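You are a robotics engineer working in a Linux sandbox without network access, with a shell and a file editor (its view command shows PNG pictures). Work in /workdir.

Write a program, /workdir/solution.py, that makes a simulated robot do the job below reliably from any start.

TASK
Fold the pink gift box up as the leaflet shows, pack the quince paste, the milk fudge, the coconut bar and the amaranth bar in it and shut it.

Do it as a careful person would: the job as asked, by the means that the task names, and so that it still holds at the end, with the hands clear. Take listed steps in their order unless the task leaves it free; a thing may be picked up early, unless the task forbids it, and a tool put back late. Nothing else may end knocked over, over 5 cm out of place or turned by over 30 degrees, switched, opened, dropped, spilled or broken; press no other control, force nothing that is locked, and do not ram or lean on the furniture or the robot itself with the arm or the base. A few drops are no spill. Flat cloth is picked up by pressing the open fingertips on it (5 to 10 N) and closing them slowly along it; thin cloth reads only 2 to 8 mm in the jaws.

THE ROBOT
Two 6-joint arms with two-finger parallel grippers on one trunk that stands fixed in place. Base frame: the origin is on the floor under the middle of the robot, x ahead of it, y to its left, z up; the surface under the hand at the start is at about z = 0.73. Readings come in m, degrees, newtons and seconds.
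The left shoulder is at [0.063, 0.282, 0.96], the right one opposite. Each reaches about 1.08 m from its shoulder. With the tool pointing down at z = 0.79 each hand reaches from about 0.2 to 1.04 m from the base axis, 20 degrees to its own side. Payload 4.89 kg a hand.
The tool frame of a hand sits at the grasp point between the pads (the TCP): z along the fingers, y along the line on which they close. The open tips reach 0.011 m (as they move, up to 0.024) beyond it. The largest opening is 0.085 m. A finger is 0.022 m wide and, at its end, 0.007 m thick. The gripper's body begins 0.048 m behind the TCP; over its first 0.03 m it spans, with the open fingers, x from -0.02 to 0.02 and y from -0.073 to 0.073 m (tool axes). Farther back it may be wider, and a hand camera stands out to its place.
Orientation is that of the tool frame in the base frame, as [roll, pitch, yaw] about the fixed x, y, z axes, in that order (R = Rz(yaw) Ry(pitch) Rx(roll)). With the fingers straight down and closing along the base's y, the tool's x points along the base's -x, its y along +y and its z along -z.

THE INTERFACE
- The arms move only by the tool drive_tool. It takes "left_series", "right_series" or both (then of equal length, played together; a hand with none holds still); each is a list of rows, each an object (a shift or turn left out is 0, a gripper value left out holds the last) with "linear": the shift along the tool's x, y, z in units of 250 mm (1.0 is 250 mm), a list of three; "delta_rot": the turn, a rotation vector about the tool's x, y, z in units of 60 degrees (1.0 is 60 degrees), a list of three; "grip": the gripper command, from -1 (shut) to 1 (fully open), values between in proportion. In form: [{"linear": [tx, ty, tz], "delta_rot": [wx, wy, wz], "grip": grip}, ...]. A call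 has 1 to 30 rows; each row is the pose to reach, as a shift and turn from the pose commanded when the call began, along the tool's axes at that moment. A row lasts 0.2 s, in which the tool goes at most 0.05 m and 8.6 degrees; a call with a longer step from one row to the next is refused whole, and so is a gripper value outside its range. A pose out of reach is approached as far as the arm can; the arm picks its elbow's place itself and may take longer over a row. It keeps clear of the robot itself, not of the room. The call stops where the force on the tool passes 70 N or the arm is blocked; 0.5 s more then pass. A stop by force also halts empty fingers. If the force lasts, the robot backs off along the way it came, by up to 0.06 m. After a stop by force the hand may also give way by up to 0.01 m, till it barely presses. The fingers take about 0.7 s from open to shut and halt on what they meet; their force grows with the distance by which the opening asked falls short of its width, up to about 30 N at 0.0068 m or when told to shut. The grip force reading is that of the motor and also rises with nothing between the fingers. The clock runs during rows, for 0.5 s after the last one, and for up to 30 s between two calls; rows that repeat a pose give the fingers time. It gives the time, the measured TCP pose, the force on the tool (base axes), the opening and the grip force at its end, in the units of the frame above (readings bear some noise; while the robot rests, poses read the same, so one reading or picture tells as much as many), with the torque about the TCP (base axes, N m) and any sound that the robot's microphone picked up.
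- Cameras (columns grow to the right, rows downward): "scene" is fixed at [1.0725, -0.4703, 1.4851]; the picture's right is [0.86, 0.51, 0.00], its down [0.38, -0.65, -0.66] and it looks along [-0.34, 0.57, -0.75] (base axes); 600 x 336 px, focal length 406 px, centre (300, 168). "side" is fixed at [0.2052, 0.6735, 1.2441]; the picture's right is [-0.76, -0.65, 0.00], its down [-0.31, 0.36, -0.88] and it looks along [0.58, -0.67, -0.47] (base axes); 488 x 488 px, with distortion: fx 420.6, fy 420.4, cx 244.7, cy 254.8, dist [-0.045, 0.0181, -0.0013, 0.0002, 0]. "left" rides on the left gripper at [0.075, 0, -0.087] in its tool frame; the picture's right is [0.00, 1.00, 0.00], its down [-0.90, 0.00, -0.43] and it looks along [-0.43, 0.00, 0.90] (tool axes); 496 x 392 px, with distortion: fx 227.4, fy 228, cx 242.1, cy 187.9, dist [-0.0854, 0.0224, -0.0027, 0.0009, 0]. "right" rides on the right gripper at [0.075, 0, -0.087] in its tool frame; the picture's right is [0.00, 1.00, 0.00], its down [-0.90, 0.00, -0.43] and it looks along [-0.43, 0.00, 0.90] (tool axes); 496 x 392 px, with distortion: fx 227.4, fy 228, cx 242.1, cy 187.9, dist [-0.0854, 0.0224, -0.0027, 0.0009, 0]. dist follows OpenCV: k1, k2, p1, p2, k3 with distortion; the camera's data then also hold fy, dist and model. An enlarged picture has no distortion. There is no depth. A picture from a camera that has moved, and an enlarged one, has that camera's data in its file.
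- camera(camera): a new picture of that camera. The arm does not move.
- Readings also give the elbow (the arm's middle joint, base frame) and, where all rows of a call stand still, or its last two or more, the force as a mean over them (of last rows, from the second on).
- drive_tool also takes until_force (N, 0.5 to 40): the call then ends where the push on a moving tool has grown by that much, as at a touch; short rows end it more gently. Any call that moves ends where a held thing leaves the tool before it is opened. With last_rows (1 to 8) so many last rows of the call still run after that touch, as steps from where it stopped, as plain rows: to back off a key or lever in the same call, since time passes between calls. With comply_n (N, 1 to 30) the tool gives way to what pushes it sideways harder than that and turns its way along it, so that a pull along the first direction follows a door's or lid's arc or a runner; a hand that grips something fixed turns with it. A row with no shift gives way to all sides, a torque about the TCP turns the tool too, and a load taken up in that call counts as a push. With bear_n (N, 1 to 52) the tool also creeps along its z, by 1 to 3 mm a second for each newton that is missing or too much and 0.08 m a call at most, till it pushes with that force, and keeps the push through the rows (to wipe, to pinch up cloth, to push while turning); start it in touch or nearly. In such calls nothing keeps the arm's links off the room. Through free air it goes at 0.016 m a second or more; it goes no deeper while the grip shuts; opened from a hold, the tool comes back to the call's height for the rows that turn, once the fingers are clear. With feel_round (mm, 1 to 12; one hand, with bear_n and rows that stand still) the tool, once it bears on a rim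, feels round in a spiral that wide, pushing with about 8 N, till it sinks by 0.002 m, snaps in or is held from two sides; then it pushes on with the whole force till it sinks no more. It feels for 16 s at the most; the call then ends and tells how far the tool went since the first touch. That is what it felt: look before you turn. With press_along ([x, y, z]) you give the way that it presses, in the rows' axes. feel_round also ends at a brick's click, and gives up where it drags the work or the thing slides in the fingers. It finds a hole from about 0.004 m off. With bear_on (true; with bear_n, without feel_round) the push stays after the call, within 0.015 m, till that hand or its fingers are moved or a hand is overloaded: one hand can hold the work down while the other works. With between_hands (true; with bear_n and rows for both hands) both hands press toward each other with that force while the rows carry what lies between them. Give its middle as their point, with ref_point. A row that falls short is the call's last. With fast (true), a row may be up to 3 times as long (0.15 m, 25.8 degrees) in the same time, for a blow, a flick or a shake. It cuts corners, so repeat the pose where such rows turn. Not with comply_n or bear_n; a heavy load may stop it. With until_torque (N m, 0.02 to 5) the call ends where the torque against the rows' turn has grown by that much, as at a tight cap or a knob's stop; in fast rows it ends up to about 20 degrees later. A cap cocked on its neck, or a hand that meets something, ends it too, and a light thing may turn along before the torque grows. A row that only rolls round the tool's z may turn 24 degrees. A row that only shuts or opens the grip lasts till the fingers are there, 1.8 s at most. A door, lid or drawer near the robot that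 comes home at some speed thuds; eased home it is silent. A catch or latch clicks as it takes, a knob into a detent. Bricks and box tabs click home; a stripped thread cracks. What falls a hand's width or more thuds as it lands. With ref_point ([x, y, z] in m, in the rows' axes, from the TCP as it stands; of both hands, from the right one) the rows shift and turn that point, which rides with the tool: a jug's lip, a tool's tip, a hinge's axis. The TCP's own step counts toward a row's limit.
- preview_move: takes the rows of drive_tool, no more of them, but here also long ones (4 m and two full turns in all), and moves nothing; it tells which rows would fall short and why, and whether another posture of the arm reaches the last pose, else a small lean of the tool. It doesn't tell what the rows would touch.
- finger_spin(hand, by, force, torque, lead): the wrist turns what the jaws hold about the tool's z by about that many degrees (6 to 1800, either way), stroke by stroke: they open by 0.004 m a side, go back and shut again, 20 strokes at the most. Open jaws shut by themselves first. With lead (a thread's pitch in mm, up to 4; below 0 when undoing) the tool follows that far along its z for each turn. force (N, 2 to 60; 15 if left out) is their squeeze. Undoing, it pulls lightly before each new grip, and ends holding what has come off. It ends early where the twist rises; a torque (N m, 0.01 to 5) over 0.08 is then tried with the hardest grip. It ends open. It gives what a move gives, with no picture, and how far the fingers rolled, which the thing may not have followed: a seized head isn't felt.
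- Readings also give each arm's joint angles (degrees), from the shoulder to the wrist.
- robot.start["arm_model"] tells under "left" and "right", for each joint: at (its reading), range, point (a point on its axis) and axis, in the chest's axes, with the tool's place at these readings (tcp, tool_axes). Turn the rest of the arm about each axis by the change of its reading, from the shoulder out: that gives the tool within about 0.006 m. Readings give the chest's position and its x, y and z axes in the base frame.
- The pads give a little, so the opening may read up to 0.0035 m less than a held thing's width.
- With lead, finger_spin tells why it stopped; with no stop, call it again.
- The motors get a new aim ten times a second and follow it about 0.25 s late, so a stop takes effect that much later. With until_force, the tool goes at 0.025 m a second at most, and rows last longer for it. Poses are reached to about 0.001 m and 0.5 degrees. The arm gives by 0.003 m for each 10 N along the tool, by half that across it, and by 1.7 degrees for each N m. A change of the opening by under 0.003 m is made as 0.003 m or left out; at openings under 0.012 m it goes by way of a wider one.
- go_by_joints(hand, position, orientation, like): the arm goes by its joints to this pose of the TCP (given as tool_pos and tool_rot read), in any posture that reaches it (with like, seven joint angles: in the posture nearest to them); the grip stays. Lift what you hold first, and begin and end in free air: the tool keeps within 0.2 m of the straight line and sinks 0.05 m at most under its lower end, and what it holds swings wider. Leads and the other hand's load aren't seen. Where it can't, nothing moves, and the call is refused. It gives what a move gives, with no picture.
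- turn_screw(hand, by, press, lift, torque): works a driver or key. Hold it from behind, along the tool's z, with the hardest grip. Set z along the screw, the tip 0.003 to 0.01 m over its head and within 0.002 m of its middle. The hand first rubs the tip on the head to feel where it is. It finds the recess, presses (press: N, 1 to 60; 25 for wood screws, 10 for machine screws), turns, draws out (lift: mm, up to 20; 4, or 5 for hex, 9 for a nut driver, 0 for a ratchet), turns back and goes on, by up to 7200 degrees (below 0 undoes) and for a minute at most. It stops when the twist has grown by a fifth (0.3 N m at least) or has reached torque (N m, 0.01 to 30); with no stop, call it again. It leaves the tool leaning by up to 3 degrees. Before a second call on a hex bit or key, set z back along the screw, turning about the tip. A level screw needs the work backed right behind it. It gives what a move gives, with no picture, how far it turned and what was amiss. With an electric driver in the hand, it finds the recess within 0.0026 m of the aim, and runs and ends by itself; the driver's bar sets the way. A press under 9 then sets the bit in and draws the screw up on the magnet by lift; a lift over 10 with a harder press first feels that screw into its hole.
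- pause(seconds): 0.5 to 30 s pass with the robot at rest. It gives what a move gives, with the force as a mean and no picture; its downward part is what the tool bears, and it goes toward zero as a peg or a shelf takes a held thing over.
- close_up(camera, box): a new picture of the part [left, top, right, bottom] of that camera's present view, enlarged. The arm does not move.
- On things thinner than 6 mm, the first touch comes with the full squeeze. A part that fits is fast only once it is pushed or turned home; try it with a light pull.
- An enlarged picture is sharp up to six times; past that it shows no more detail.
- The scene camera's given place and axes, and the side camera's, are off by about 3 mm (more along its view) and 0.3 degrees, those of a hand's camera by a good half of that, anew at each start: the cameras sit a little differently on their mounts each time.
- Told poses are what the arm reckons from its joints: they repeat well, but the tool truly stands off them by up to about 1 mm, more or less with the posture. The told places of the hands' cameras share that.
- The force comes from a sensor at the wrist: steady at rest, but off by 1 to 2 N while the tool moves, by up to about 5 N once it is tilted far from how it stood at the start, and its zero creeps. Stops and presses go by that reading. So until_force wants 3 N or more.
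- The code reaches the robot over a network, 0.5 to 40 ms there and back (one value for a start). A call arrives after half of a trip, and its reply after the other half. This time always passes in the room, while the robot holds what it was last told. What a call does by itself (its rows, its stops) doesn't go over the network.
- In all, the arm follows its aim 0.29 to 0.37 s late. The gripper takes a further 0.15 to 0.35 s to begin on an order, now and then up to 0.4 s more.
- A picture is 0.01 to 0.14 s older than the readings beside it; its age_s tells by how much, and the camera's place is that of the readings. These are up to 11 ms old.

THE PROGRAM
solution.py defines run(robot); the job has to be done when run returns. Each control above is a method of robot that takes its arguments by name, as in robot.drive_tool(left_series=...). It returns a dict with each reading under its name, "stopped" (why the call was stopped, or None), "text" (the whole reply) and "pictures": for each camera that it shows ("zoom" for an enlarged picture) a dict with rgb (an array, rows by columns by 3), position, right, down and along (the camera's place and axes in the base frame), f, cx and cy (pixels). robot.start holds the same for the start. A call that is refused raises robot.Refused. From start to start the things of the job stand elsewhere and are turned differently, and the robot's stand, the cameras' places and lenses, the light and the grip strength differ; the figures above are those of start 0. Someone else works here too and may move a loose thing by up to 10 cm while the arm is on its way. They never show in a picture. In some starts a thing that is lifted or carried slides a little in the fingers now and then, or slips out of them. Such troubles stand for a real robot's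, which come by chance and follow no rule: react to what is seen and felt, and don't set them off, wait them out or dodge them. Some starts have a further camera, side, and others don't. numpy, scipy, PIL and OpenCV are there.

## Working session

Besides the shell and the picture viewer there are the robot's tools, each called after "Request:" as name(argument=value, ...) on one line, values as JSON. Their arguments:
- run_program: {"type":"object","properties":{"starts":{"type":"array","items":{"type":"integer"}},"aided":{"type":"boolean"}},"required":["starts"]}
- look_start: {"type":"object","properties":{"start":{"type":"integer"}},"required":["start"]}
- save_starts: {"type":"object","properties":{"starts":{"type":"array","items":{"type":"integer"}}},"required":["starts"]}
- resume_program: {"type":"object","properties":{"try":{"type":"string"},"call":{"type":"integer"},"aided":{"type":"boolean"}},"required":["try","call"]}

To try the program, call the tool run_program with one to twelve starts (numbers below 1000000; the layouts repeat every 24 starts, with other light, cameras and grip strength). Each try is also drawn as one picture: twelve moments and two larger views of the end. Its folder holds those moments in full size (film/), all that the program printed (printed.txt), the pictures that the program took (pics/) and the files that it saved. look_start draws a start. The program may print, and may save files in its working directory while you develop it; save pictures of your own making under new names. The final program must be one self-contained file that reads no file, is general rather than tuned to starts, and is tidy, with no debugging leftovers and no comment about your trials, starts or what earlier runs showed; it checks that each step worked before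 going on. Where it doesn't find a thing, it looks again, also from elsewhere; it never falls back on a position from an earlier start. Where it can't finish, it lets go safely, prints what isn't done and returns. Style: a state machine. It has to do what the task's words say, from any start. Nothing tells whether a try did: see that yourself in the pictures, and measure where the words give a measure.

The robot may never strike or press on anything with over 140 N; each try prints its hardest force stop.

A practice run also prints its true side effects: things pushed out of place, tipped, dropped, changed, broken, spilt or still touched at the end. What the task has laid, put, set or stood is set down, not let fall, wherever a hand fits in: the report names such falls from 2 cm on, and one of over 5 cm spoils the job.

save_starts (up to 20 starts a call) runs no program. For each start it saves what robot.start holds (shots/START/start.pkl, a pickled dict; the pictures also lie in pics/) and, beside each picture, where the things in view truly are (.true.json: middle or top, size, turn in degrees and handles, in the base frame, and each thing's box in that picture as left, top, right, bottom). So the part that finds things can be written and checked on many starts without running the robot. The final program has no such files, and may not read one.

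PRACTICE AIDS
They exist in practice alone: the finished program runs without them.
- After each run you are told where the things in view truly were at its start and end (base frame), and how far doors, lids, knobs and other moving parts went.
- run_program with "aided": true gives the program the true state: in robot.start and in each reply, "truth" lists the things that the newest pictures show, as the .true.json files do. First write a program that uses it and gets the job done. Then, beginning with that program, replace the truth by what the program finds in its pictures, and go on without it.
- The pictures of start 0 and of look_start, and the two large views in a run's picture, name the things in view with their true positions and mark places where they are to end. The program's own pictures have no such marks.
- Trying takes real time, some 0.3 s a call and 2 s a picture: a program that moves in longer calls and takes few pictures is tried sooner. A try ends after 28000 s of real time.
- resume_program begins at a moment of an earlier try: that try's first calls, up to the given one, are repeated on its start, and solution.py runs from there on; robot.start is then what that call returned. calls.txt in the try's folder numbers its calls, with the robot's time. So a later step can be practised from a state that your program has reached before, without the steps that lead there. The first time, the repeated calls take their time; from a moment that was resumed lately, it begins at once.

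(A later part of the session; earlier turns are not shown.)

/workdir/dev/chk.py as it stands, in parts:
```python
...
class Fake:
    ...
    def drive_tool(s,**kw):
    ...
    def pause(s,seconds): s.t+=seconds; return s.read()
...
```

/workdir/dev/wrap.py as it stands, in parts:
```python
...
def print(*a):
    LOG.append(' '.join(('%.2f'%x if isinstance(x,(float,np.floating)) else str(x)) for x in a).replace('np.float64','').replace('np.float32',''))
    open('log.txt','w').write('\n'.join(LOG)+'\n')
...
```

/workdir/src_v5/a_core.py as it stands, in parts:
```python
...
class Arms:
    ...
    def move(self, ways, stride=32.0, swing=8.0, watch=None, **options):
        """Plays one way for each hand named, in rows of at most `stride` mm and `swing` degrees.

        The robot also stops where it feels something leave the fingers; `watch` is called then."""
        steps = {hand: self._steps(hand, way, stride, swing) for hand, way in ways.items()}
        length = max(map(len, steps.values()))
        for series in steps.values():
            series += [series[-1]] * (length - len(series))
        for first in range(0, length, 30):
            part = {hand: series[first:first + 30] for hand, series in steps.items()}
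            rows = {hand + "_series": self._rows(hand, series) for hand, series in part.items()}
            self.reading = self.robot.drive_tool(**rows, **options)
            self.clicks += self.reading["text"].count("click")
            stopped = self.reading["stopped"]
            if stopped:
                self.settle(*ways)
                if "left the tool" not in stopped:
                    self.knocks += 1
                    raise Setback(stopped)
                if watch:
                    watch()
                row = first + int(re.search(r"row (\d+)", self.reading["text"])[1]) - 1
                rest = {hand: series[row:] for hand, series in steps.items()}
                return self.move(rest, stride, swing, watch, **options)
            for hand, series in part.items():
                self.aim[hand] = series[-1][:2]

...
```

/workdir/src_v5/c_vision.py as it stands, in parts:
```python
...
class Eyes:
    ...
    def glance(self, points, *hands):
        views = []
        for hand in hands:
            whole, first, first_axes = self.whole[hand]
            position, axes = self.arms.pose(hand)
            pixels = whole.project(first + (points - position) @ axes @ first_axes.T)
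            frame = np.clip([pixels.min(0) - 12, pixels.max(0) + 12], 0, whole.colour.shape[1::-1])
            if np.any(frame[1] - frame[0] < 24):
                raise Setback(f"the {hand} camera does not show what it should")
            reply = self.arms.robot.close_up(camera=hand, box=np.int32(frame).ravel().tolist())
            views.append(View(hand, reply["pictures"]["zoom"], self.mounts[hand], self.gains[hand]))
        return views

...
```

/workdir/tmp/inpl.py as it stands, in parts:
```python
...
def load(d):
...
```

Request:
resume_program(try="120_start234", call=89)

```text
start 234: the program ran to its end; ended at 145 s after 1 calls; force stops 0; side effects: none; picture: runs/126_start234/film.png
truly, at the start (base frame, m): pink gift box middle [0.732, -0.067, 0.731], turned -70.0 degrees; quince paste middle [0.734, 0.242, 0.739], turned 145.0 degrees; pink gift box inside top [0.736, -0.065, 0.732], turned -70.0 degrees; milk fudge middle [0.777, -0.282, 0.74], turned -82.0 degrees; coconut bar middle [0.928, -0.288, 0.739], turned 93.0 degrees; amaranth bar middle [0.947, 0.146, 0.739], turned 27.0 degrees; pink gift box left inner wall middle [0.674, 0.091, 0.731], turned to 0.0 degrees (shut 90.0, open 0.0); brass wing nut middle [0.79, 0.397, 0.83], turned -90.0 degrees; pink gift box left wall top middle [0.684, 0.065, 0.731], turned to 0.0 degrees (shut 90.0, open 0.0); pink gift box left outer wall middle [0.693, 0.038, 0.731], turned to -0.0 degrees (shut 90.0, open 0.0); pink gift box left back ear middle [0.768, 0.06, 0.731], turned to 0.0 degrees (shut 90.0, open 0.0); pink gift box left front ear middle [0.622, 0.006, 0.731], turned to -0.0 degrees (shut 90.0, open 0.0); mill bridge middle [0.79, 0.461, 0.819], turned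 -90.0 degrees; pink gift box right front ear middle [0.696, -0.194, 0.731], turned to -0.0 degrees (shut 90.0, open 0.0); new grinding disc middle [0.87, 0.321, 0.742], turned -90.0 degrees; pink gift box left lid wing middle [0.849, 0.079, 0.731], turned to 0.0 degrees (shut 90.0, open 0.0)
truly, at the end (base frame, m): pink gift box middle [0.732, -0.067, 0.731], turned -70.0 degrees; quince paste middle [0.757, 0.24, 0.739], turned 90.0 degrees; pink gift box inside top [0.736, -0.065, 0.732], turned -70.0 degrees; milk fudge middle [0.894, -0.203, 0.739], turned 0.0 degrees; coconut bar middle [0.928, -0.288, 0.739], turned 93.0 degrees; amaranth bar middle [0.691, 0.312, 0.739], turned 94.0 degrees; pink gift box left inner wall middle [0.674, 0.091, 0.731], turned to -0.0 degrees (shut 90.0, open 0.0); pink gift box right inner wall middle [0.791, -0.225, 0.731], turned to -0.0 degrees (shut 90.0, open 0.0); pink gift box left wall top middle [0.684, 0.065, 0.731], turned to -0.0 degrees (shut 90.0, open 0.0); pink gift box right wall top middle [0.781, -0.198, 0.731], turned to -0.0 degrees (shut 90.0, open 0.0); pink gift box left outer wall middle [0.693, 0.038, 0.731], turned to -0.0 degrees (shut 90.0, open 0.0); pink gift box right outer wall middle [0.771, -0.172, 0.731], turned to 0.0 degrees (shut 90.0, open 0.0); pink gift box right back ear middle [0.842, -0.14, 0.731], turned to -0.0 degrees (shut 90.0, open 0.0); pink gift box left back ear middle [0.768, 0.06, 0.731], turned to -0.0 degrees (shut 90.0, open 0.0); pink gift box left front ear middle [0.622, 0.006, 0.731], turned to -0.0 degrees (shut 90.0, open 0.0); pink gift box right front ear middle [0.696, -0.194, 0.731], turned to -0.0 degrees (shut 90.0, open 0.0)
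truly, parts that move: pink gift box left inner wall turns from 90 (shut) to 0 (open) degrees: 0 at the start, 0 to 0 on the way, -0 at the end; pink gift box left wall top turns from 90 (shut) to 0 (open) degrees: 0 at the start, 0 to 0 on the way, -0 at the end; pink gift box left outer wall turns from 90 (shut) to 0 (open) degrees: -0 at the start, -0 to -0 on the way, -0 at the end; pink gift box left back ear turns from 90 (shut) to 0 (open) degrees: 0 at the start, 0 to 0 on the way, -0 at the end; pink gift box left front ear turns from 90 (shut) to 0 (open) degrees: -0 at the start, -0 to -0 on the way, -0 at the end; pink gift box right front ear turns from 90 (shut) to 0 (open) degrees: -0 at the start, -0 to -0 on the way, -0 at the end; pink gift box left lid wing turns from 90 (shut) to 0 (open) degrees: 0 at the start, 0 to 0 on the way, -0 at the end; pink gift box right back ear turns from 90 (shut) to 0 (open) degrees: -0 at the start, -0 to -0 on the way, -0 at the end
145.0 w 0.0 F 29.3 [-0.3, 1.0, 1.2] [0.821, -0.2142, 0.7808] [179.6, 14.1, -120.3]
```

Request:
resume_program(try="120_start234", call=127)

```text
start 234: the program ran to its end; ended at 205 s after 1 calls; force stops 0; side effects: none; picture: runs/127_start234/film.png
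truly, at the start (base frame, m): pink gift box middle [0.732, -0.067, 0.731], turned -70.0 degrees; quince paste middle [0.734, 0.242, 0.739], turned 145.0 degrees; pink gift box inside top [0.736, -0.065, 0.732], turned -70.0 degrees; milk fudge middle [0.777, -0.282, 0.74], turned -82.0 degrees; coconut bar middle [0.928, -0.288, 0.739], turned 93.0 degrees; amaranth bar middle [0.947, 0.146, 0.739], turned 27.0 degrees; pink gift box left inner wall middle [0.674, 0.091, 0.731], turned to 0.0 degrees (shut 90.0, open 0.0); brass wing nut middle [0.79, 0.397, 0.83], turned -90.0 degrees; pink gift box left wall top middle [0.684, 0.065, 0.731], turned to 0.0 degrees (shut 90.0, open 0.0); pink gift box left outer wall middle [0.693, 0.038, 0.731], turned to -0.0 degrees (shut 90.0, open 0.0); pink gift box left back ear middle [0.768, 0.06, 0.731], turned to 0.0 degrees (shut 90.0, open 0.0); pink gift box left front ear middle [0.622, 0.006, 0.731], turned to -0.0 degrees (shut 90.0, open 0.0); mill bridge middle [0.79, 0.461, 0.819], turned -90.0 degrees; pink gift box right front ear middle [0.696, -0.194, 0.731], turned to -0.0 degrees (shut 90.0, open 0.0); new grinding disc middle [0.87, 0.321, 0.742], turned -90.0 degrees; pink gift box left lid wing middle [0.849, 0.079, 0.731], turned to 0.0 degrees (shut 90.0, open 0.0)
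truly, at the end (base frame, m): pink gift box middle [0.594, 0.024, 0.731], turned -90.0 degrees; quince paste middle [0.757, 0.24, 0.739], turned 90.0 degrees; pink gift box inside top [0.598, 0.024, 0.732], turned -90.0 degrees; milk fudge middle [0.894, -0.203, 0.739], turned 0.0 degrees; coconut bar middle [0.928, -0.288, 0.739], turned 93.0 degrees; amaranth bar middle [0.691, 0.312, 0.739], turned 94.0 degrees; pink gift box front wall middle [0.515, 0.024, 0.731], turned to -0.0 degrees (shut 90.0, open 0.0); pink gift box right front ear middle [0.516, -0.083, 0.731], turned to 0.0 degrees (shut 90.0, open 0.0); pink gift box left lid wing middle [0.753, 0.121, 0.731], turned to 0.0 degrees (shut 90.0, open 0.0); pink gift box right outer wall middle [0.594, -0.088, 0.731], turned to -0.0 degrees (shut 90.0, open 0.0); pink gift box tuck flap middle [0.827, 0.025, 0.731], turned to 0.0 degrees (shut 90.0, open 0.0); pink gift box left front ear middle [0.515, 0.13, 0.731], turned to 0.0 degrees (shut 90.0, open 0.0); pink gift box right wall top middle [0.594, -0.116, 0.731], turned to -0.0 degrees (shut 90.0, open 0.0); pink gift box lid middle [0.752, 0.025, 0.731], turned to 0.0 degrees (shut 90.0, open 0.0); pink gift box left outer wall middle [0.593, 0.136, 0.731], turned to -0.0 degrees (shut 90.0, open 0.0); pink gift box back wall middle [0.673, 0.024, 0.731], turned to -0.0 degrees (shut 90.0, open 0.0)
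truly, parts that move: pink gift box left inner wall turns from 90 (shut) to 0 (open) degrees: 0 at the start, 0 to 0.1 on the way, 0 at the end; pink gift box left wall top turns from 90 (shut) to 0 (open) degrees: 0 at the start, -0.1 to 0 on the way, -0 at the end; pink gift box left outer wall turns from 90 (shut) to 0 (open) degrees: -0 at the start, -0 to -0 on the way, -0 at the end; pink gift box left back ear turns from 90 (shut) to 0 (open) degrees: 0 at the start, 0 to 0 on the way, 0 at the end; pink gift box left front ear turns from 90 (shut) to 0 (open) degrees: -0 at the start, -0 to -0 on the way, 0 at the end; pink gift box right front ear turns from 90 (shut) to 0 (open) degrees: -0 at the start, -0 to -0 on the way, 0 at the end; pink gift box left lid wing turns from 90 (shut) to 0 (open) degrees: 0 at the start, 0 to 0 on the way, 0 at the end; pink gift box right inner wall turns from 90 (shut) to 0 (open) degrees: -0 at the start, -0 to 0.1 on the way, 0 at the end
204.9 w 0.0 F 33.1 [0.2, 0.6, 0.1] [0.5198, -0.0007, 0.7633] [-179.9, 45.7, -159.7]
```

Request:
resume_program(try="120_start234", call=181)

```text
start 234: the program ran to its end; ended at 340 s after 1 calls; force stops 0; side effects: sweets box front is still touched; picture: runs/128_start234/film.png
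truly, at the start (base frame, m): pink gift box middle [0.732, -0.067, 0.731], turned -70.0 degrees; quince paste middle [0.734, 0.242, 0.739], turned 145.0 degrees; pink gift box inside top [0.736, -0.065, 0.732], turned -70.0 degrees; milk fudge middle [0.777, -0.282, 0.74], turned -82.0 degrees; coconut bar middle [0.928, -0.288, 0.739], turned 93.0 degrees; amaranth bar middle [0.947, 0.146, 0.739], turned 27.0 degrees; pink gift box left inner wall middle [0.674, 0.091, 0.731], turned to 0.0 degrees (shut 90.0, open 0.0); brass wing nut middle [0.79, 0.397, 0.83], turned -90.0 degrees; pink gift box left wall top middle [0.684, 0.065, 0.731], turned to 0.0 degrees (shut 90.0, open 0.0); pink gift box left outer wall middle [0.693, 0.038, 0.731], turned to -0.0 degrees (shut 90.0, open 0.0); pink gift box left back ear middle [0.768, 0.06, 0.731], turned to 0.0 degrees (shut 90.0, open 0.0); pink gift box left front ear middle [0.622, 0.006, 0.731], turned to -0.0 degrees (shut 90.0, open 0.0); mill bridge middle [0.79, 0.461, 0.819], turned -90.0 degrees; pink gift box right front ear middle [0.696, -0.194, 0.731], turned to -0.0 degrees (shut 90.0, open 0.0); new grinding disc middle [0.87, 0.321, 0.742], turned -90.0 degrees; pink gift box left lid wing middle [0.849, 0.079, 0.731], turned to 0.0 degrees (shut 90.0, open 0.0)
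truly, at the end (base frame, m): pink gift box middle [0.595, 0.025, 0.731], turned -90.0 degrees; quince paste middle [0.757, 0.24, 0.739], turned 90.0 degrees; pink gift box inside top [0.599, 0.025, 0.732], turned -90.0 degrees; milk fudge middle [0.894, -0.203, 0.739], turned 0.0 degrees; coconut bar middle [0.928, -0.288, 0.739], turned 93.0 degrees; amaranth bar middle [0.691, 0.312, 0.739], turned 94.0 degrees; pink gift box front wall middle [0.541, 0.025, 0.756], turned to 90.3 degrees (shut 90.0, open 0.0); pink gift box right front ear middle [0.565, -0.057, 0.755], turned to 93.3 degrees (shut 90.0, open 0.0); pink gift box right outer wall middle [0.596, -0.087, 0.731], turned to 0.0 degrees (shut 90.0, open 0.0); pink gift box right back ear middle [0.633, -0.059, 0.761], turned to 86.3 degrees (shut 90.0, open 0.0); pink gift box right wall top middle [0.596, -0.115, 0.731], turned to -0.0 degrees (shut 90.0, open 0.0); pink gift box back wall middle [0.655, 0.026, 0.757], turned to 73.6 degrees (shut 90.0, open 0.0); pink gift box left front ear middle [0.564, 0.107, 0.755], turned to 93.1 degrees (shut 90.0, open 0.0); pink gift box right inner wall middle [0.596, -0.143, 0.731], turned to 0.0 degrees (shut 90.0, open 0.0); pink gift box left back ear middle [0.632, 0.109, 0.761], turned to 88.9 degrees (shut 90.0, open 0.0); pink gift box lid middle [0.691, 0.026, 0.826], turned to -16.3 degrees (shut 90.0, open 0.0)
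truly, parts that move: pink gift box left inner wall turns from 90 (shut) to 0 (open) degrees: 0 at the start, 0 to 0 on the way, 0 at the end; pink gift box left wall top turns from 90 (shut) to 0 (open) degrees: 0 at the start, 0 to 0 on the way, -0 at the end; pink gift box left outer wall turns from 90 (shut) to 0 (open) degrees: -0 at the start, -0 to 0.1 on the way, 0.1 at the end; pink gift box left back ear turns from 90 (shut) to 0 (open) degrees: 0 at the start, -27.7 to 153.7 on the way, 88.9 at the end; pink gift box left front ear turns from 90 (shut) to 0 (open) degrees: -0 at the start, -27.7 to 159.9 on the way, 93.1 at the end; pink gift box right front ear turns from 90 (shut) to 0 (open) degrees: -0 at the start, -27.7 to 159.8 on the way, 93.3 at the end; pink gift box left lid wing turns from 90 (shut) to 0 (open) degrees: 0 at the start, 0 to 0 on the way, 0 at the end; pink gift box front wall turns from 90 (shut) to 0 (open) degrees: -0 at the start, -0 to 150 on the way, 90.3 at the end
339.6 w 2.1 F 34.9 [-0.7, 1.7, 1.9] [0.5413, -0.0199, 0.7823] [180.0, 28.0, -89.5]
```

```bash
cd /workdir; sed -n 186,296p runs/120_start234/calls.txt | cut -c1-40 | sed 's/drive_tool/d/; s/close_up/C/; s/pause/p/; s/\.[0-9] s / /' | tr '\n' ';'
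```

```text
186 351 d;187 354 d;188 355 p;189 355 C;190 356 d;191 358 d;192 360 d;193 363 d;194 365 d;195 369 d;196 370 d;197 372 d;198 373 d;199 375 d;200 377 d;201 378 d;202 379 d;203 381 d;204 382 d;205 384 d;206 385 p;207 385 C;208 389 d;209 391 d;210 392 d;211 394 d;212 397 d;213 399 d;214 401 d;215 404 d;216 406 d;217 411 d;218 412 d;219 414 d;220 416 d;221 417 d;222 418 d;223 420 d;224 421 p;225 421 C;226 423 d;227 424 d;228 426 d;229 429 d;230 430 p;231 430 C;232 430 C;233 432 d;234 434 d;235 435 d;236 436 p;237 436 C;238 437 d;239 438 p;240 438 C;241 439 d;242 440 d;243 442 d;244 446 d;245 447 p;246 449 d;247 449 C;248 451 d;249 451 C;250 453 d;251 454 d;252 456 d;253 457 p;254 457 C;255 460 d;256 463 d;257 466 d;258 467 d;259 468 p;260 468 C;261 469 d;262 470 p;263 470 C;264 471 d;265 472 d;266 474 d;267 476 d;268 478 d;269 479 p;270 480 p;271 482 d;272 484 d;273 485 p;274 486 p;275 487 d;276 489 d;277 492 d;278 495 d;279 496 p;280 496 C;281 497 p;282 497 C;283 504 d;284 506 d;285 507 p;286 507 C;287 507 C;288 510 d;289 513 d;290 514 d;291 515 p;292 515 C;293 516 d;294 517 p;295 517 C;296 518 d;
```

Request:
resume_program(try="120_start234", call=285)

```text
start 234: the program ran to its end; ended at 509 s after 1 calls; force stops 0; side effects: sweet fudge broken; picture: runs/129_start234/film.png
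truly, at the start (base frame, m): pink gift box middle [0.732, -0.067, 0.731], turned -70.0 degrees; quince paste middle [0.734, 0.242, 0.739], turned 145.0 degrees; pink gift box inside top [0.736, -0.065, 0.732], turned -70.0 degrees; milk fudge middle [0.777, -0.282, 0.74], turned -82.0 degrees; coconut bar middle [0.928, -0.288, 0.739], turned 93.0 degrees; amaranth bar middle [0.947, 0.146, 0.739], turned 27.0 degrees; pink gift box left inner wall middle [0.674, 0.091, 0.731], turned to 0.0 degrees (shut 90.0, open 0.0); brass wing nut middle [0.79, 0.397, 0.83], turned -90.0 degrees; pink gift box left wall top middle [0.684, 0.065, 0.731], turned to 0.0 degrees (shut 90.0, open 0.0); pink gift box left outer wall middle [0.693, 0.038, 0.731], turned to -0.0 degrees (shut 90.0, open 0.0); pink gift box left back ear middle [0.768, 0.06, 0.731], turned to 0.0 degrees (shut 90.0, open 0.0); pink gift box left front ear middle [0.622, 0.006, 0.731], turned to -0.0 degrees (shut 90.0, open 0.0); mill bridge middle [0.79, 0.461, 0.819], turned -90.0 degrees; pink gift box right front ear middle [0.696, -0.194, 0.731], turned to -0.0 degrees (shut 90.0, open 0.0); new grinding disc middle [0.87, 0.321, 0.742], turned -90.0 degrees; pink gift box left lid wing middle [0.849, 0.079, 0.731], turned to 0.0 degrees (shut 90.0, open 0.0)
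truly, at the end (base frame, m): pink gift box middle [0.635, 0.026, 0.731], turned -90.0 degrees; quince paste middle [0.657, 0.061, 0.741], turned 89.0 degrees; pink gift box inside top [0.639, 0.026, 0.732], turned -90.0 degrees; milk fudge middle [0.895, -0.204, 0.739], turned 0.0 degrees; coconut bar middle [0.928, -0.288, 0.739], turned 93.0 degrees; amaranth bar middle [0.691, 0.312, 0.739], turned 94.0 degrees; pink gift box left lid wing middle [0.693, 0.122, 0.837], turned to 0.0 degrees (shut 90.0, open 0.0); pink gift box right lid wing middle [0.692, -0.071, 0.837], turned to 0.0 degrees (shut 90.0, open 0.0); pink gift box left wall top middle [0.636, 0.109, 0.783], turned to 90.0 degrees (shut 90.0, open 0.0); pink gift box right wall top middle [0.635, -0.058, 0.783], turned to 88.0 degrees (shut 90.0, open 0.0); pink gift box left outer wall middle [0.636, 0.112, 0.757], turned to 89.5 degrees (shut 90.0, open 0.0); pink gift box tuck flap middle [0.696, 0.025, 0.91], turned to 1.0 degrees (shut 90.0, open 0.0); pink gift box right outer wall middle [0.635, -0.06, 0.757], turned to 89.5 degrees (shut 90.0, open 0.0); pink gift box left inner wall middle [0.636, 0.107, 0.757], turned to 90.3 degrees (shut 90.0, open 0.0); pink gift box left back ear middle [0.666, 0.109, 0.756], turned to 89.5 degrees (shut 90.0, open 0.0); pink gift box right inner wall middle [0.635, -0.056, 0.758], turned to 92.4 degrees (shut 90.0, open 0.0)
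truly, parts that move: pink gift box left inner wall turns from 90 (shut) to 0 (open) degrees: 0 at the start, 0 to 108 on the way, 90.3 at the end; pink gift box left wall top turns from 90 (shut) to 0 (open) degrees: 0 at the start, 0 to 95.3 on the way, 90 at the end; pink gift box left outer wall turns from 90 (shut) to 0 (open) degrees: -0 at the start, -0 to 90.5 on the way, 89.5 at the end; pink gift box left back ear turns from 90 (shut) to 0 (open) degrees: 0 at the start, 0 to 90.5 on the way, 89.5 at the end; pink gift box left front ear turns from 90 (shut) to 0 (open) degrees: -0 at the start, -0 to 93.1 on the way, 89.5 at the end; pink gift box right front ear turns from 90 (shut) to 0 (open) degrees: -0 at the start, -0 to 93.3 on the way, 89.5 at the end; pink gift box left lid wing turns from 90 (shut) to 0 (open) degrees: 0 at the start, 0 to 0 on the way, 0 at the end; pink gift box front wall turns from 90 (shut) to 0 (open) degrees: 90.2 at the start, 89.9 to 92 on the way, 90.3 at the end
508.8 w 0.0 F 26.8 [-1.3, 1.9, 0.8] [0.644, -0.1784, 0.9301] [147.2, 0.3, -180.0]
```

```bash
cd /workdir; cat > solution.py <<'E'
def run(robot):
    def show(tag,r): print(tag, round(r['time'],1), 'w',round(r['right_gripper_width']*1000,1),'F',r['right_grip_force'],r['right_ft_force'],r['right_tool_pos'],r.get('stopped'))
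    show('start',robot.start)
    def go(w,n):
        r=robot.drive_tool(right_series=[{'grip':2*w/85-1}]*n); show('go %.1f'%w,r)
        for i in range(2): show('  wait',robot.pause(seconds=0.5))
    go(58-6.5,12)
E
python3 - <<'E'
import json,glob,numpy as np,collections
for r in sorted(set(f.split('/')[1][:3] for f in glob.glob('/workdir/runs/*/data.json'.replace('/workdir/','')))):
    D=[d for f in glob.glob(f'runs/{r}_*/data.json') for d in json.load(open(f))]
    if not D or not isinstance(D[0],dict): continue
    print(r,len(D),{k:v for k,v in D[0].items() if k not in('x','y','yaw')})
E
```

```text
065 585 {'name': 'mil', 'span': 58.0, 'v': 'Dl', 'e': '*', 'w': 53.6, 'f': 0.1, 'w2': 53.6, 'f2': 0.0, 'size': 58.0, 'dent': 4.931249999999999, 'S': 21.0, 'tilt': 6}
066 341 {'name': 'mil', 'span': 34.0, 'v': 'x3.6', 'e': '', 'w': 31.9, 'f': 5.4, 'w2': 31.9, 'f2': 5.7, 'size': 34.0, 'dent': None, 'S': 28.5, 'tilt': 6}
068 71 {'name': 'mil', 'span': 58.0, 'v': 'real5.3', 'e': '', 'w': 54.800000000000004, 'f': 6.0, 'w2': 54.800000000000004, 'f2': 6.1, 'size': 58.0, 'dent': None, 'S': 33.0, 'tilt': 20}
069 416 {'name': 'mil', 'span': 58.0, 'e': '', 'w': 54.800000000000004, 'f': 7.4, 'w2': 54.800000000000004, 'f2': 6.9, 'size': 58.0, 'dent': None, 'S': 32.5, 'n': 0, 'depth': 5.5, 'tilt': 20, 'pre': 1.5, 'z': 2.0}
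```

Request:
resume_program(try="120_start234", call=266)

```text
start 234: the program ran to its end; ended at 478 s after 3 calls; force stops 0; side effects: sweet fudge broken; picture: runs/130_start234/film.png
truly, at the start (base frame, m): pink gift box middle [0.732, -0.067, 0.731], turned -70.0 degrees; quince paste middle [0.734, 0.242, 0.739], turned 145.0 degrees; pink gift box inside top [0.736, -0.065, 0.732], turned -70.0 degrees; milk fudge middle [0.777, -0.282, 0.74], turned -82.0 degrees; coconut bar middle [0.928, -0.288, 0.739], turned 93.0 degrees; amaranth bar middle [0.947, 0.146, 0.739], turned 27.0 degrees; pink gift box left inner wall middle [0.674, 0.091, 0.731], turned to 0.0 degrees (shut 90.0, open 0.0); brass wing nut middle [0.79, 0.397, 0.83], turned -90.0 degrees; pink gift box left wall top middle [0.684, 0.065, 0.731], turned to 0.0 degrees (shut 90.0, open 0.0); pink gift box left outer wall middle [0.693, 0.038, 0.731], turned to -0.0 degrees (shut 90.0, open 0.0); pink gift box left back ear middle [0.768, 0.06, 0.731], turned to 0.0 degrees (shut 90.0, open 0.0); pink gift box left front ear middle [0.622, 0.006, 0.731], turned to -0.0 degrees (shut 90.0, open 0.0); mill bridge middle [0.79, 0.461, 0.819], turned -90.0 degrees; pink gift box right front ear middle [0.696, -0.194, 0.731], turned to -0.0 degrees (shut 90.0, open 0.0); new grinding disc middle [0.87, 0.321, 0.742], turned -90.0 degrees; pink gift box left lid wing middle [0.849, 0.079, 0.731], turned to 0.0 degrees (shut 90.0, open 0.0)
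truly, at the end (base frame, m): pink gift box middle [0.635, 0.026, 0.731], turned -90.0 degrees; quince paste middle [0.657, 0.061, 0.741], turned 89.0 degrees; pink gift box inside top [0.639, 0.026, 0.732], turned -90.0 degrees; milk fudge middle [0.896, -0.204, 0.739], turned 0.0 degrees; coconut bar middle [0.928, -0.288, 0.739], turned 93.0 degrees; amaranth bar middle [0.691, 0.312, 0.739], turned 94.0 degrees; pink gift box left lid wing middle [0.693, 0.122, 0.837], turned to 0.0 degrees (shut 90.0, open 0.0); pink gift box left wall top middle [0.636, 0.109, 0.783], turned to 90.0 degrees (shut 90.0, open 0.0); pink gift box left outer wall middle [0.636, 0.112, 0.757], turned to 89.5 degrees (shut 90.0, open 0.0); pink gift box tuck flap middle [0.696, 0.025, 0.91], turned to 1.0 degrees (shut 90.0, open 0.0); pink gift box left inner wall middle [0.636, 0.107, 0.757], turned to 90.3 degrees (shut 90.0, open 0.0); pink gift box left back ear middle [0.666, 0.109, 0.756], turned to 89.5 degrees (shut 90.0, open 0.0); pink gift box left front ear middle [0.606, 0.109, 0.755], turned to 89.5 degrees (shut 90.0, open 0.0); pink gift box lid middle [0.692, 0.025, 0.835], turned to -2.4 degrees (shut 90.0, open 0.0); brass wing nut middle [0.79, 0.397, 0.83], turned -90.0 degrees; pink gift box right lid wing middle [0.692, -0.071, 0.837], turned to 0.0 degrees (shut 90.0, open 0.0)
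truly, parts that move: pink gift box left inner wall turns from 90 (shut) to 0 (open) degrees: 0 at the start, 0 to 108 on the way, 90.3 at the end; pink gift box left wall top turns from 90 (shut) to 0 (open) degrees: 0 at the start, 0 to 95.3 on the way, 90 at the end; pink gift box left outer wall turns from 90 (shut) to 0 (open) degrees: -0 at the start, -0 to 90.5 on the way, 89.5 at the end; pink gift box left back ear turns from 90 (shut) to 0 (open) degrees: 0 at the start, 0 to 90.5 on the way, 89.5 at the end; pink gift box left front ear turns from 90 (shut) to 0 (open) degrees: -0 at the start, -0 to 93.1 on the way, 89.5 at the end; pink gift box right front ear turns from 90 (shut) to 0 (open) degrees: -0 at the start, -0 to 93.3 on the way, 89.5 at the end; pink gift box left lid wing turns from 90 (shut) to 0 (open) degrees: 0 at the start, 0 to 0 on the way, 0 at the end; pink gift box front wall turns from 90 (shut) to 0 (open) degrees: 90.2 at the start, 89.9 to 92 on the way, 90.3 at the end
start 474.1 w 61.9 F 0.2 [0.1, -1.4, -1.7] [0.8955, -0.1985, 0.7558] None
go 51.5 476.3 w 52.7 F 0.0 [-0.3, -1.6, -1.5] [0.8951, -0.1989, 0.7554] stopped in row 7 (right hand): the held thing left the tool; the commanded pose is now the measured one
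  wait 477.3 w 52.7 F 0.1 [-0.3, -1.7, -1.5] [0.8951, -0.1988, 0.7554] None
  wait 478.3 w 52.7 F 0.1 [0.0, -1.8, -1.3] [0.8951, -0.1988, 0.7554] None
```

```bash
cd /workdir; cat dev/x69a.py | head -30 | cut -c1-260; cat dev/x66a.py | head -24 | cut -c1-260; python3 - <<'E'
import json,glob,numpy as np,collections
for r in ('065','066','068'):
    D=[d for f in glob.glob(f'runs/{r}_*/data.json') for d in json.load(open(f))]
    C=collections.defaultdict(list)
    for d in D: C[(d['name'],d['v'])].append(d)
    print(r,'; '.join(f"{k[0]} {k[1]} {sum((d['dent'] or 0)>1.5 for d in v)}/{len(v)}" for k,v in sorted(C.items())))
D=[d for f in glob.glob('runs/069_*/data.json') for d in json.load(open(f))]
C=collections.defaultdict(list)
for d in D: C[(d['name'],d['span'],d['depth'],d['pre'])].append(d)
print('; '.join(f"{k} {sum((d['dent'] or 0)>1.5 for d in v)}/{len(v)}" for k,v in sorted(C.items())))
for d in D:
    if (d['dent'] or 0)>0.8 or d['e']: print({k:(round(v,1) if isinstance(v,float) else v) for k,v in d.items()})
E
```

```text
PLAN=[('milk fudge',58.,72)]
def draw(rng,name,span): return dict(depth=float(rng.choice([4.5,5.5,6.5,7.5])),tilt=int(rng.choice([6,20])),pre=float(rng.choice([1.5,5,14])),z=float(rng.choice([-1.5,2])))
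def close(a,h,g,size,rows,P):
    p=g.at(P['z'],size+5)[:2]
    rows(h,[(*p,size+P['pre'])]*3); return rows(h,[(*p,size-P['depth'])]*12)
def plain(depth,pre=5):
    def f(a,h,g,size,rows):
        rows(h,[g.at(0,size+pre)]*2); return rows(h,[(*a.aim[h],size-depth)]*10)
    return f
PLAN=[('milk fudge',34.),('amaranth bar',34.),('quince paste',34.)]; ROUNDS=8
def VARIANTS(name,span):
    if name[0]=='q': return {'qx2':plain(2),'qx2.8':plain(2.8),'qx3.6':plain(3.6)}
    return {'x3.6':plain(3.6),'x4.4':plain(4.4),'x5.2':plain(5.2)}
065 ama A4 0/33; ama B6 0/33; ama Cr 0/32; ama Dl 1/33; ama E2.7 2/33; ama Fs 1/32; ama x1.6 5/35; ama x2.4 2/35; mil A4 0/19; mil B6 0/20; mil Cr 5/22; mil Dl 2/20; mil E2.7 3/22; mil Fs 0/20; mil x1.6 3/23; mil x2.4 3/22; qui q3.5 0/38; qui q5 0/38; qui q7 5/38; qui q9 4/37
066 ama x3.6 0/40; ama x4.4 0/40; ama x5.2 0/40; mil x3.6 2/26; mil x4.4 0/25; mil x5.2 2/26; qui qx2 0/48; qui qx2.8 0/48; qui qx3.6 0/48
068 mil once5.3 5/18; mil real5.3 1/16; mil still5.3 3/17; mil still6.2 4/20
('mil', 58.0, 4.5, 1.5) 1/28; ('mil', 58.0, 4.5, 5.0) 4/29; ('mil', 58.0, 4.5, 14.0) 5/29; ('mil', 58.0, 5.5, 1.5) 1/31; ('mil', 58.0, 5.5, 5.0) 0/41; ('mil', 58.0, 5.5, 14.0) 1/48; ('mil', 58.0, 6.5, 1.5) 0/31; ('mil', 58.0, 6.5, 5.0) 0/36; ('mil', 58.0, 6.5, 14.0) 0/32; ('mil', 58.0, 7.5, 1.5) 0/33; ('mil', 58.0, 7.5, 5.0) 2/39; ('mil', 58.0, 7.5, 14.0) 1/39
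{'name': 'mil', 'span': 58.0, 'e': '', 'w': 52.8, 'f': 7.3, 'w2': 52.8, 'f2': 7.4, 'size': 58.0, 'dent': 1.4, 'S': 32.5, 'n': 3, 'depth': 7.5, 'tilt': 20, 'pre': 14.0, 'z': 2.0, 'x': 0.9, 'y': 1.8, 'yaw': -0.3}
{'name': 'mil', 'span': 58.0, 'e': '', 'w': 51.2, 'f': 7.6, 'w2': 51.2, 'f2': 7.5, 'size': 56.6, 'dent': 2.0, 'S': 32.5, 'n': 7, 'depth': 7.5, 'tilt': 20, 'pre': 14.0, 'z': -1.5, 'x': 0.7, 'y': 0.1, 'yaw': -0.6}
{'name': 'mil', 'span': 58.0, 'e': '*7', 'w': 49.2, 'f': 0.1, 'w2': 49.2, 'f2': 0.0, 'size': 54.6, 'dent': 5.5, 'S': 32.5, 'n': 12, 'depth': 5.5, 'tilt': 6, 'pre': 14.0, 'z': -1.5, 'x': -0.2, 'y': 1.2, 'yaw': 1.0}
{'name': 'mil', 'span': 58.0, 'e': '*6', 'w': 46.9, 'f': 1.4, 'w2': 44.6, 'f2': 0.1, 'size': 48.8, 'dent': 4.2, 'S': 32.5, 'n': 20, 'depth': 4.5, 'tilt': 6, 'pre': 1.5, 'z': -1.5, 'x': 1.2, 'y': -2.7, 'yaw': 2.2}
{'name': 'mil', 'span': 58.0, 'e': '*6', 'w': 52.4, 'f': 0.1, 'w2': 52.4, 'f2': 0.0, 'size': 58.0, 'dent': 5.8, 'S': 28.5, 'n': 4, 'depth': 5.5, 'tilt': 20, 'pre': 1.5, 'z': 2.0, 'x': -0.5, 'y': -2.7, 'yaw': 1.2}
{'name': 'mil', 'span': 58.0, 'e': '', 'w': 48.8, 'f': 4.2, 'w2': 48.8, 'f2': 4.0, 'size': 52.2, 'dent': 0.9, 'S': 28.5, 'n': 5, 'depth': 4.5, 'tilt': 20, 'pre': 14.0, 'z': -1.5, 'x': 1.3, 'y': 2.5, 'yaw': 1.7}
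{'name': 'mil', 'span': 58.0, 'e': '*9', 'w': 50.7, 'f': 0.1, 'w2': 47.7, 'f2': 1.4, 'size': 51.4, 'dent': 3.6, 'S': 28.5, 'n': 7, 'depth': 4.5, 'tilt': 6, 'pre': 14.0, 'z': 2.0, 'x': 1.5, 'y': -2.5, 'yaw': -2.3}
{'name': 'mil', 'span': 58.0, 'e': '*8', 'w': 44.5, 'f': 0.7, 'w2': 43.5, 'f2': 0.2, 'size': 47.8, 'dent': 4.3, 'S': 28.5, 'n': 13, 'depth': 4.5, 'tilt': 6, 'pre': 14.0, 'z': 2.0, 'x': 1.2, 'y': 0.1, 'yaw': 0.1}
{'name': 'mil', 'span': 58.0, 'e': '', 'w': 52.0, 'f': 6.6, 'w2': 52.0, 'f2': 6.2, 'size': 58.0, 'dent': 2.7, 'S': 34.7, 'n': 4, 'depth': 7.5, 'tilt': 6, 'pre': 5.0, 'z': 2.0, 'x': 0.1, 'y': 2.4, 'yaw': 1.7}
{'name': 'mil', 'span': 58.0, 'e': '', 'w': 51.5, 'f': 8.6, 'w2': 51.5, 'f2': 8.7, 'size': 55.3, 'dent': 0.9, 'S': 34.7, 'n': 11, 'depth': 6.5, 'tilt': 6, 'pre': 1.5, 'z': -1.5, 'x': 0.2, 'y': -0.2, 'yaw': 2.1}
{'name': 'mil', 'span': 58.0, 'e': '*8', 'w': 50.8, 'f': 7.4, 'w2': 50.8, 'f2': 5.7, 'size': 54.3, 'dent': 0.9, 'S': 34.7, 'n': 16, 'depth': 5.5, 'tilt': 6, 'pre': 14.0, 'z': 2.0, 'x': 0.6, 'y': -0.7, 'yaw': -0.4}
{'name': 'mil', 'span': 58.0, 'e': '*8', 'w': 50.8, 'f': 3.3, 'w2': 49.7, 'f2': 12.0, 'size': 53.5, 'dent': 0.7, 'S': 34.7, 'n': 27, 'depth': 4.5, 'tilt': 6, 'pre': 5.0, 'z': 2.0, 'x': 1.4, 'y': 2.6, 'yaw': -0.8}
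{'name': 'mil', 'span': 58.0, 'e': '*8', 'w': 49.9, 'f': 5.0, 'w2': 51.5, 'f2': 0.0, 'size': 52.8, 'dent': 5.0, 'S': 34.7, 'n': 32, 'depth': 4.5, 'tilt': 20, 'pre': 14.0, 'z': 2.0, 'x': -1.1, 'y': 1.9, 'yaw': 1.8}
{'name': 'mil', 'span': 58.0, 'e': '*11', 'w': 45.5, 'f': 0.0, 'w2': 43.2, 'f2': 0.8, 'size': 47.8, 'dent': 4.2, 'S': 34.7, 'n': 65, 'depth': 4.5, 'tilt': 6, 'pre': 14.0, 'z': 2.0, 'x': 1.2, 'y': 1.3, 'yaw': -0.3}
{'name': 'mil', 'span': 58.0, 'e': '', 'w': 53.6, 'f': 6.9, 'w2': 53.6, 'f2': 6.7, 'size': 58.0, 'dent': 1.4, 'S': 33.2, 'n': 4, 'depth': 6.5, 'tilt': 6, 'pre': 1.5, 'z': -1.5, 'x': 0.5, 'y': 1.9, 'yaw': -0.3}
{'name': 'mil', 'span': 58.0, 'e': '', 'w': 51.6, 'f': 9.7, 'w2': 51.6, 'f2': 10.2, 'size': 55.9, 'dent': 1.6, 'S': 33.2, 'n': 11, 'depth': 7.5, 'tilt': 6, 'pre': 5.0, 'z': -1.5, 'x': 1.4, 'y': -0.6, 'yaw': 2.3}
{'name': 'mil', 'span': 58.0, 'e': '*6', 'w': 60.0, 'f': 0.1, 'w2': 51.6, 'f2': 3.9, 'size': 54.2, 'dent': 1.3, 'S': 33.2, 'n': 21, 'depth': 4.5, 'tilt': 20, 'pre': 5.0, 'z': 2.0, 'x': -1.2, 'y': -2.7, 'yaw': -1.0}
{'name': 'mil', 'span': 58.0, 'e': '', 'w': 49.2, 'f': 6.5, 'w2': 49.2, 'f2': 6.0, 'size': 52.9, 'dent': 0.9, 'S': 33.2, 'n': 35, 'depth': 6.5, 'tilt': 20, 'pre': 1.5, 'z': 2.0, 'x': -0.0, 'y': 2.4, 'yaw': -1.2}
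{'name': 'mil', 'span': 58.0, 'e': '', 'w': 47.6, 'f': 11.6, 'w2': 47.6, 'f2': 11.0, 'size': 52.0, 'dent': 0.9, 'S': 33.2, 'n': 47, 'depth': 7.5, 'tilt': 6, 'pre': 14.0, 'z': 2.0, 'x': -0.6, 'y': -2.1, 'yaw': 0.4}
{'name': 'mil', 'span': 58.0, 'e': '', 'w': 47.2, 'f': 8.2, 'w2': 47.2, 'f2': 8.0, 'size': 50.4, 'dent': 0.9, 'S': 33.2, 'n': 71, 'depth': 5.5, 'tilt': 6, 'pre': 5.0, 'z': 2.0, 'x': -1.0, 'y': 0.4, 'yaw': 1.9}
{'name': 'mil', 'span': 58.0, 'e': '*8', 'w': 55.6, 'f': 3.9, 'w2': 52.7, 'f2': 27.3, 'size': 58.0, 'dent': 3.0, 'S': 27.2, 'n': 0, 'depth': 4.5, 'tilt': 6, 'pre': 5.0, 'z': 2.0, 'x': 0.5, 'y': -1.3, 'yaw': 0.8}
{'name': 'mil', 'span': 58.0, 'e': '*7', 'w': 52.4, 'f': 0.1, 'w2': 52.4, 'f2': 0.1, 'size': 55.0, 'dent': 3.1, 'S': 27.2, 'n': 2, 'depth': 4.5, 'tilt': 6, 'pre': 5.0, 'z': 2.0, 'x': 0.7, 'y': -2.7, 'yaw': 2.5}
{'name': 'mil', 'span': 58.0, 'e': '*8', 'w': 49.7, 'f': 0.0, 'w2': 47.5, 'f2': 1.8, 'size': 51.8, 'dent': 2.5, 'S': 27.2, 'n': 7, 'depth': 4.5, 'tilt': 20, 'pre': 5.0, 'z': 2.0, 'x': 1.4, 'y': -0.9, 'yaw': 1.0}
{'name': 'mil', 'span': 58.0, 'e': '*12', 'w': 46.4, 'f': 1.1, 'w2': 45.5, 'f2': 2.2, 'size': 49.3, 'dent': 1.8, 'S': 27.2, 'n': 18, 'depth': 4.5, 'tilt': 20, 'pre': 5.0, 'z': 2.0, 'x': -1.1, 'y': 2.7, 'yaw': 1.5}
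{'name': 'mil', 'span': 58.0, 'e': '*8', 'w': 40.9, 'f': 24.7, 'w2': 43.9, 'f2': 2.5, 'size': 47.1, 'dent': 2.6, 'S': 27.2, 'n': 26, 'depth': 4.5, 'tilt': 20, 'pre': 14.0, 'z': 2.0, 'x': -0.6, 'y': 1.8, 'yaw': 1.4}
```

```bash
cd /workdir; python3 - <<'E'
import json,glob,numpy as np,collections,re
for f in sorted(glob.glob('runs/06[5689]_*/data.json')):
    D=[d for d in json.load(open(f)) if d['name']=='mil']
    if not D: continue
    def depth(d):
        if 'depth' in d: return d['depth']
        m=re.search(r'(real|still|once|x)([0-9.]+)',d['v']); return float(m[2]) if m else {'A4':4,'B6':6}.get(d['v'])
    ks=[d['f2']/(d['w2']-(d['size']-depth(d))) for d in D if depth(d) and depth(d)>3.5 and not d['e'] and d['w2']-(d['size']-depth(d))>0.8]
    C=collections.defaultdict(list)
    for d in D: C[d.get('v') or d['depth']].append(d)
    print(f[5:-10],int(D[0]['span']),'S',D[0]['S'],'k %.1f'%np.median(ks) if ks else '', ' '.join(f"{k}:{sum(bool(d['e']) for d in v)}/{len(v)}" for k,v in sorted(C.items())))
E
head -22 dev/x65a.py | cut -c1-220; head -16 dev/x68a.py | cut -c1-220
```

```text
065_start1 58 S 31.0 k 3.6 A4:0/1 B6:0/1 Cr:1/2 Dl:0/1 E2.7:1/2 Fs:0/1
065_start13 58 S 33.1 k 2.9 A4:0/7 B6:0/7 Cr:1/7 Dl:0/7 E2.7:0/7 Fs:0/7 x1.6:0/7 x2.4:1/7
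065_start15 58 S 33.0 k 4.5 A4:0/1 B6:0/1 Cr:1/2 Dl:0/1 E2.7:0/2 Fs:0/1 x1.6:1/5 x2.4:1/4
065_start20 58 S 21.0 k 4.2 A4:0/2 B6:0/3 Cr:0/2 Dl:3/3 E2.7:0/2 Fs:0/3 x1.6:2/4 x2.4:1/4
065_start4 58 S 22.6 k 2.7 A4:0/1 B6:0/1 Cr:1/2 Dl:0/1 E2.7:1/2 Fs:0/1
065_start9 58 S 20.4 k 2.7 A4:1/7 B6:0/7 Cr:0/7 Dl:1/7 E2.7:3/7 Fs:0/7 x1.6:6/7 x2.4:1/7
066_start13 34 S 33.4 k 3.5 x3.6:0/8 x4.4:0/8 x5.2:0/8
066_start15 34 S 32.5 k 3.6 x3.6:0/2 x4.4:0/1 x5.2:1/2
066_start20 34 S 28.5 k 3.7 x3.6:1/8 x4.4:0/8 x5.2:0/8
066_start9 34 S 19.6 k 2.9 x3.6:0/8 x4.4:0/8 x5.2:0/8
068_start13 58 S 33.2 k 2.8 once5.3:0/4 real5.3:0/3 still5.3:0/4 still6.2:0/4
068_start15 58 S 33.0 k 3.6 once5.3:1/3 real5.3:0/3 still5.3:0/3 still6.2:0/4
068_start20 58 S 29.1  real5.3:1/1 still5.3:1/1
068_start22 58 S 25.7 k 3.7 once5.3:0/3 real5.3:0/3 still5.3:1/3 still6.2:0/4
068_start23 58 S 34.9 k 4.0 once5.3:0/4 real5.3:0/3 still5.3:1/3 still6.2:0/4
068_start9 58 S 20.3 k 2.6 once5.3:0/4 real5.3:0/3 still5.3:0/3 still6.2:0/4
069_start13 58 S 33.2 k 3.2 4.5:1/12 5.5:0/19 6.5:0/17 7.5:0/24
069_start15 58 S 32.5 k 3.5 4.5:1/6 5.5:1/6 6.5:0/4 7.5:0/5
069_start16 58 S 16.3 k 2.3 4.5:0/15 5.5:0/23 6.5:0/19 7.5:0/15
069_start20 58 S 28.5 k 3.6 4.5:2/6 5.5:1/6 6.5:0/2
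069_start21 58 S 20.8 k 3.1 4.5:0/15 5.5:0/13 6.5:0/19 7.5:0/25
069_start22 58 S 27.2 k 4.2 4.5:5/10 5.5:0/6 6.5:0/5 7.5:0/6
069_start23 58 S 34.7 k 3.9 4.5:3/9 5.5:1/25 6.5:0/17 7.5:0/15
069_start9 58 S 20.4 k 2.9 4.5:0/13 5.5:0/22 6.5:0/16 7.5:0/21
PLAN=[('milk fudge',58.),('amaranth bar',58.),('quince paste',58.),('milk fudge',34.),('amaranth bar',34.)]; ROUNDS=7
def VARIANTS(name,span):
    if name[0]=='q': return {'q3.5':plain(3.5),'q5':plain(5),'q7':plain(7),'q9':plain(9)}
    if span<40: return {'x2.4':plain(2.4),'x1.6':plain(1.6)}
    return {'A4':plain(4),'B6':plain(6),'E2.7':plain(2.7),'Cr':rubbing(4),'Dl':lifting(4),'Fs':plain(4,0.6)}
def plain(depth,pre=5,z=0,once=False):
    def f(a,h,g,size,rows):
        g=g.moved(g.to_base((0,2,0)),g.yaw)
        rows(h,[g.at(z,size+pre)]*2)
        return rows(h,[(*a.aim[h],size-depth)]+[(*a.aim[h],None if once else size-depth)]*9)
    return f
def real(depth):
    def f(a,h,g,size,rows):
        g=g.moved(g.to_base((0,2,0)),g.yaw)
        rows(h,[g.at(0,size+5)]*2); return rows(h,[g.at(0,size-depth)]+[g.at(0)]*9)
    return f
PLAN=[('milk fudge',58.)]; ROUNDS=16
def VARIANTS(name,span):
    return {'real5.3':real(5.3),'still5.3':plain(5.3),'still6.2':plain(6.2),'once5.3':plain(5.3,once=True)}
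```

```bash
cd /workdir; cat > dev/sq.py <<'E'
import numpy as np, cv2
def run(robot):
    def show(tag,r): print(tag, round(r['time'],1), 'w',round(r['right_gripper_width']*1000,1),'F',r['right_grip_force'],r.get('stopped'))
    def go(w,n,z=0): return robot.drive_tool(right_series=[{'grip':2*w/85-1,'linear':[0,0,z/250]}]*n)
    def length():
        go(82,2); go(82,3,-40); robot.pause(seconds=0.5)
        p=robot.close_up(camera='right',box=[150,100,340,250])['pictures']['zoom']; a=np.float32(p['rgb'])
        m=np.uint8((a[...,0]>1.35*a[...,1])&(a[...,0]>40)&(a[...,1]<2.2*a[...,2]))
        cols=np.flatnonzero(m.sum(0)>12); go(82,3,40); return cols[-1]-cols[0]
    L0=length()
    for d in DEPTHS:
        go(62,3); show('squeeze %.1f'%d,go(58-d,12)); show('   ',robot.pause(seconds=8)); print('    length',round(58*length()/L0,1),L0)
E
(cat dev/sq.py; echo "DEPTHS=[8.0]") > solution.py
```

```text
(no output)
```

Request:
resume_program(try="120_start234", call=266)

```text
start 234: the program ran to its end; ended at 497 s after 13 calls; force stops 0; side effects: sweet fudge broken; picture: runs/131_start234/film.png
truly, at the start (base frame, m): pink gift box middle [0.732, -0.067, 0.731], turned -70.0 degrees; quince paste middle [0.734, 0.242, 0.739], turned 145.0 degrees; pink gift box inside top [0.736, -0.065, 0.732], turned -70.0 degrees; milk fudge middle [0.777, -0.282, 0.74], turned -82.0 degrees; coconut bar middle [0.928, -0.288, 0.739], turned 93.0 degrees; amaranth bar middle [0.947, 0.146, 0.739], turned 27.0 degrees; pink gift box left inner wall middle [0.674, 0.091, 0.731], turned to 0.0 degrees (shut 90.0, open 0.0); brass wing nut middle [0.79, 0.397, 0.83], turned -90.0 degrees; pink gift box left wall top middle [0.684, 0.065, 0.731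], turned to 0.0 degrees (shut 90.0, open 0.0); pink gift box left outer wall middle [0.693, 0.038, 0.731], turned to -0.0 degrees (shut 90.0, open 0.0); pink gift box left back ear middle [0.768, 0.06, 0.731], turned to 0.0 degrees (shut 90.0, open 0.0); pink gift box left front ear middle [0.622, 0.006, 0.731], turned to -0.0 degrees (shut 90.0, open 0.0); mill bridge middle [0.79, 0.461, 0.819], turned -90.0 degrees; pink gift box right front ear middle [0.696, -0.194, 0.731], turned to -0.0 degrees (shut 90.0, open 0.0); new grinding disc middle [0.87, 0.321, 0.742], turned -90.0 degrees; pink gift box left lid wing middle [0.849, 0.079, 0.731], turned to 0.0 degrees (shut 90.0, open 0.0)
truly, at the end (base frame, m): pink gift box middle [0.635, 0.026, 0.731], turned -90.0 degrees; quince paste middle [0.657, 0.061, 0.741], turned 89.0 degrees; pink gift box inside top [0.639, 0.026, 0.732], turned -90.0 degrees; milk fudge middle [0.895, -0.203, 0.739], turned 0.0 degrees; coconut bar middle [0.928, -0.288, 0.739], turned 93.0 degrees; amaranth bar middle [0.691, 0.312, 0.739], turned 94.0 degrees; pink gift box left lid wing middle [0.693, 0.122, 0.837], turned to 0.0 degrees (shut 90.0, open 0.0); pink gift box left wall top middle [0.636, 0.109, 0.783], turned to 90.0 degrees (shut 90.0, open 0.0); pink gift box left outer wall middle [0.636, 0.112, 0.757], turned to 89.5 degrees (shut 90.0, open 0.0); pink gift box tuck flap middle [0.696, 0.025, 0.91], turned to 1.0 degrees (shut 90.0, open 0.0); pink gift box left inner wall middle [0.636, 0.107, 0.757], turned to 90.3 degrees (shut 90.0, open 0.0); pink gift box lid middle [0.692, 0.025, 0.835], turned to -2.4 degrees (shut 90.0, open 0.0); brass wing nut middle [0.79, 0.397, 0.83], turned -90.0 degrees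; pink gift box right lid wing middle [0.692, -0.071, 0.837], turned to 0.0 degrees (shut 90.0, open 0.0); pink gift box right back ear middle [0.666, -0.058, 0.756], turned to 89.5 degrees (shut 90.0, open 0.0); pink gift box back wall middle [0.689, 0.025, 0.757], turned to 89.3 degrees (shut 90.0, open 0.0)
truly, parts that move: pink gift box left inner wall turns from 90 (shut) to 0 (open) degrees: 0 at the start, 0 to 90.3 on the way, 90.3 at the end; pink gift box left wall top turns from 90 (shut) to 0 (open) degrees: 0 at the start, 0 to 90 on the way, 90 at the end; pink gift box left outer wall turns from 90 (shut) to 0 (open) degrees: -0 at the start, -0 to 89.5 on the way, 89.5 at the end; pink gift box left back ear turns from 90 (shut) to 0 (open) degrees: 0 at the start, 0 to 0 on the way, 0 at the end; pink gift box left front ear turns from 90 (shut) to 0 (open) degrees: -0 at the start, -0 to -0 on the way, -0 at the end; pink gift box right front ear turns from 90 (shut) to 0 (open) degrees: -0 at the start, -0 to -0 on the way, -0 at the end; pink gift box left lid wing turns from 90 (shut) to 0 (open) degrees: 0 at the start, 0 to 0 on the way, 0 at the end; pink gift box tuck flap turns from 90 (shut) to 0 (open) degrees: 1 at the start, 1 to 1 on the way, 1 at the end
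squeeze 8.0 482.9 w 50.0 F 0.1 stopped in row 7 (right hand): the held thing left the tool; the commanded pose is now the measured one
    491.5 w 50.0 F 0.1 None
    length 49.8 220
```

```bash
cd /workdir; cat > solution.py <<'E'
import time
def run(robot):
    r=robot.drive_tool(right_series=[{'grip':2*51.5/85-1,'linear':[0,0,-0.0012]}]); t0=r['time']; o=[]
    for i in range(26):
        o.append('%.2f:%.1f/%.1f'%(r['time']-t0,r['right_gripper_width']*1000,r['right_grip_force']))
        time.sleep(0.03); r=robot.close_up(camera='right',box=[150,100,340,250])
    print(' '.join(o)); print(r['right_ft_force'])
E
```

```text
(no output)
```

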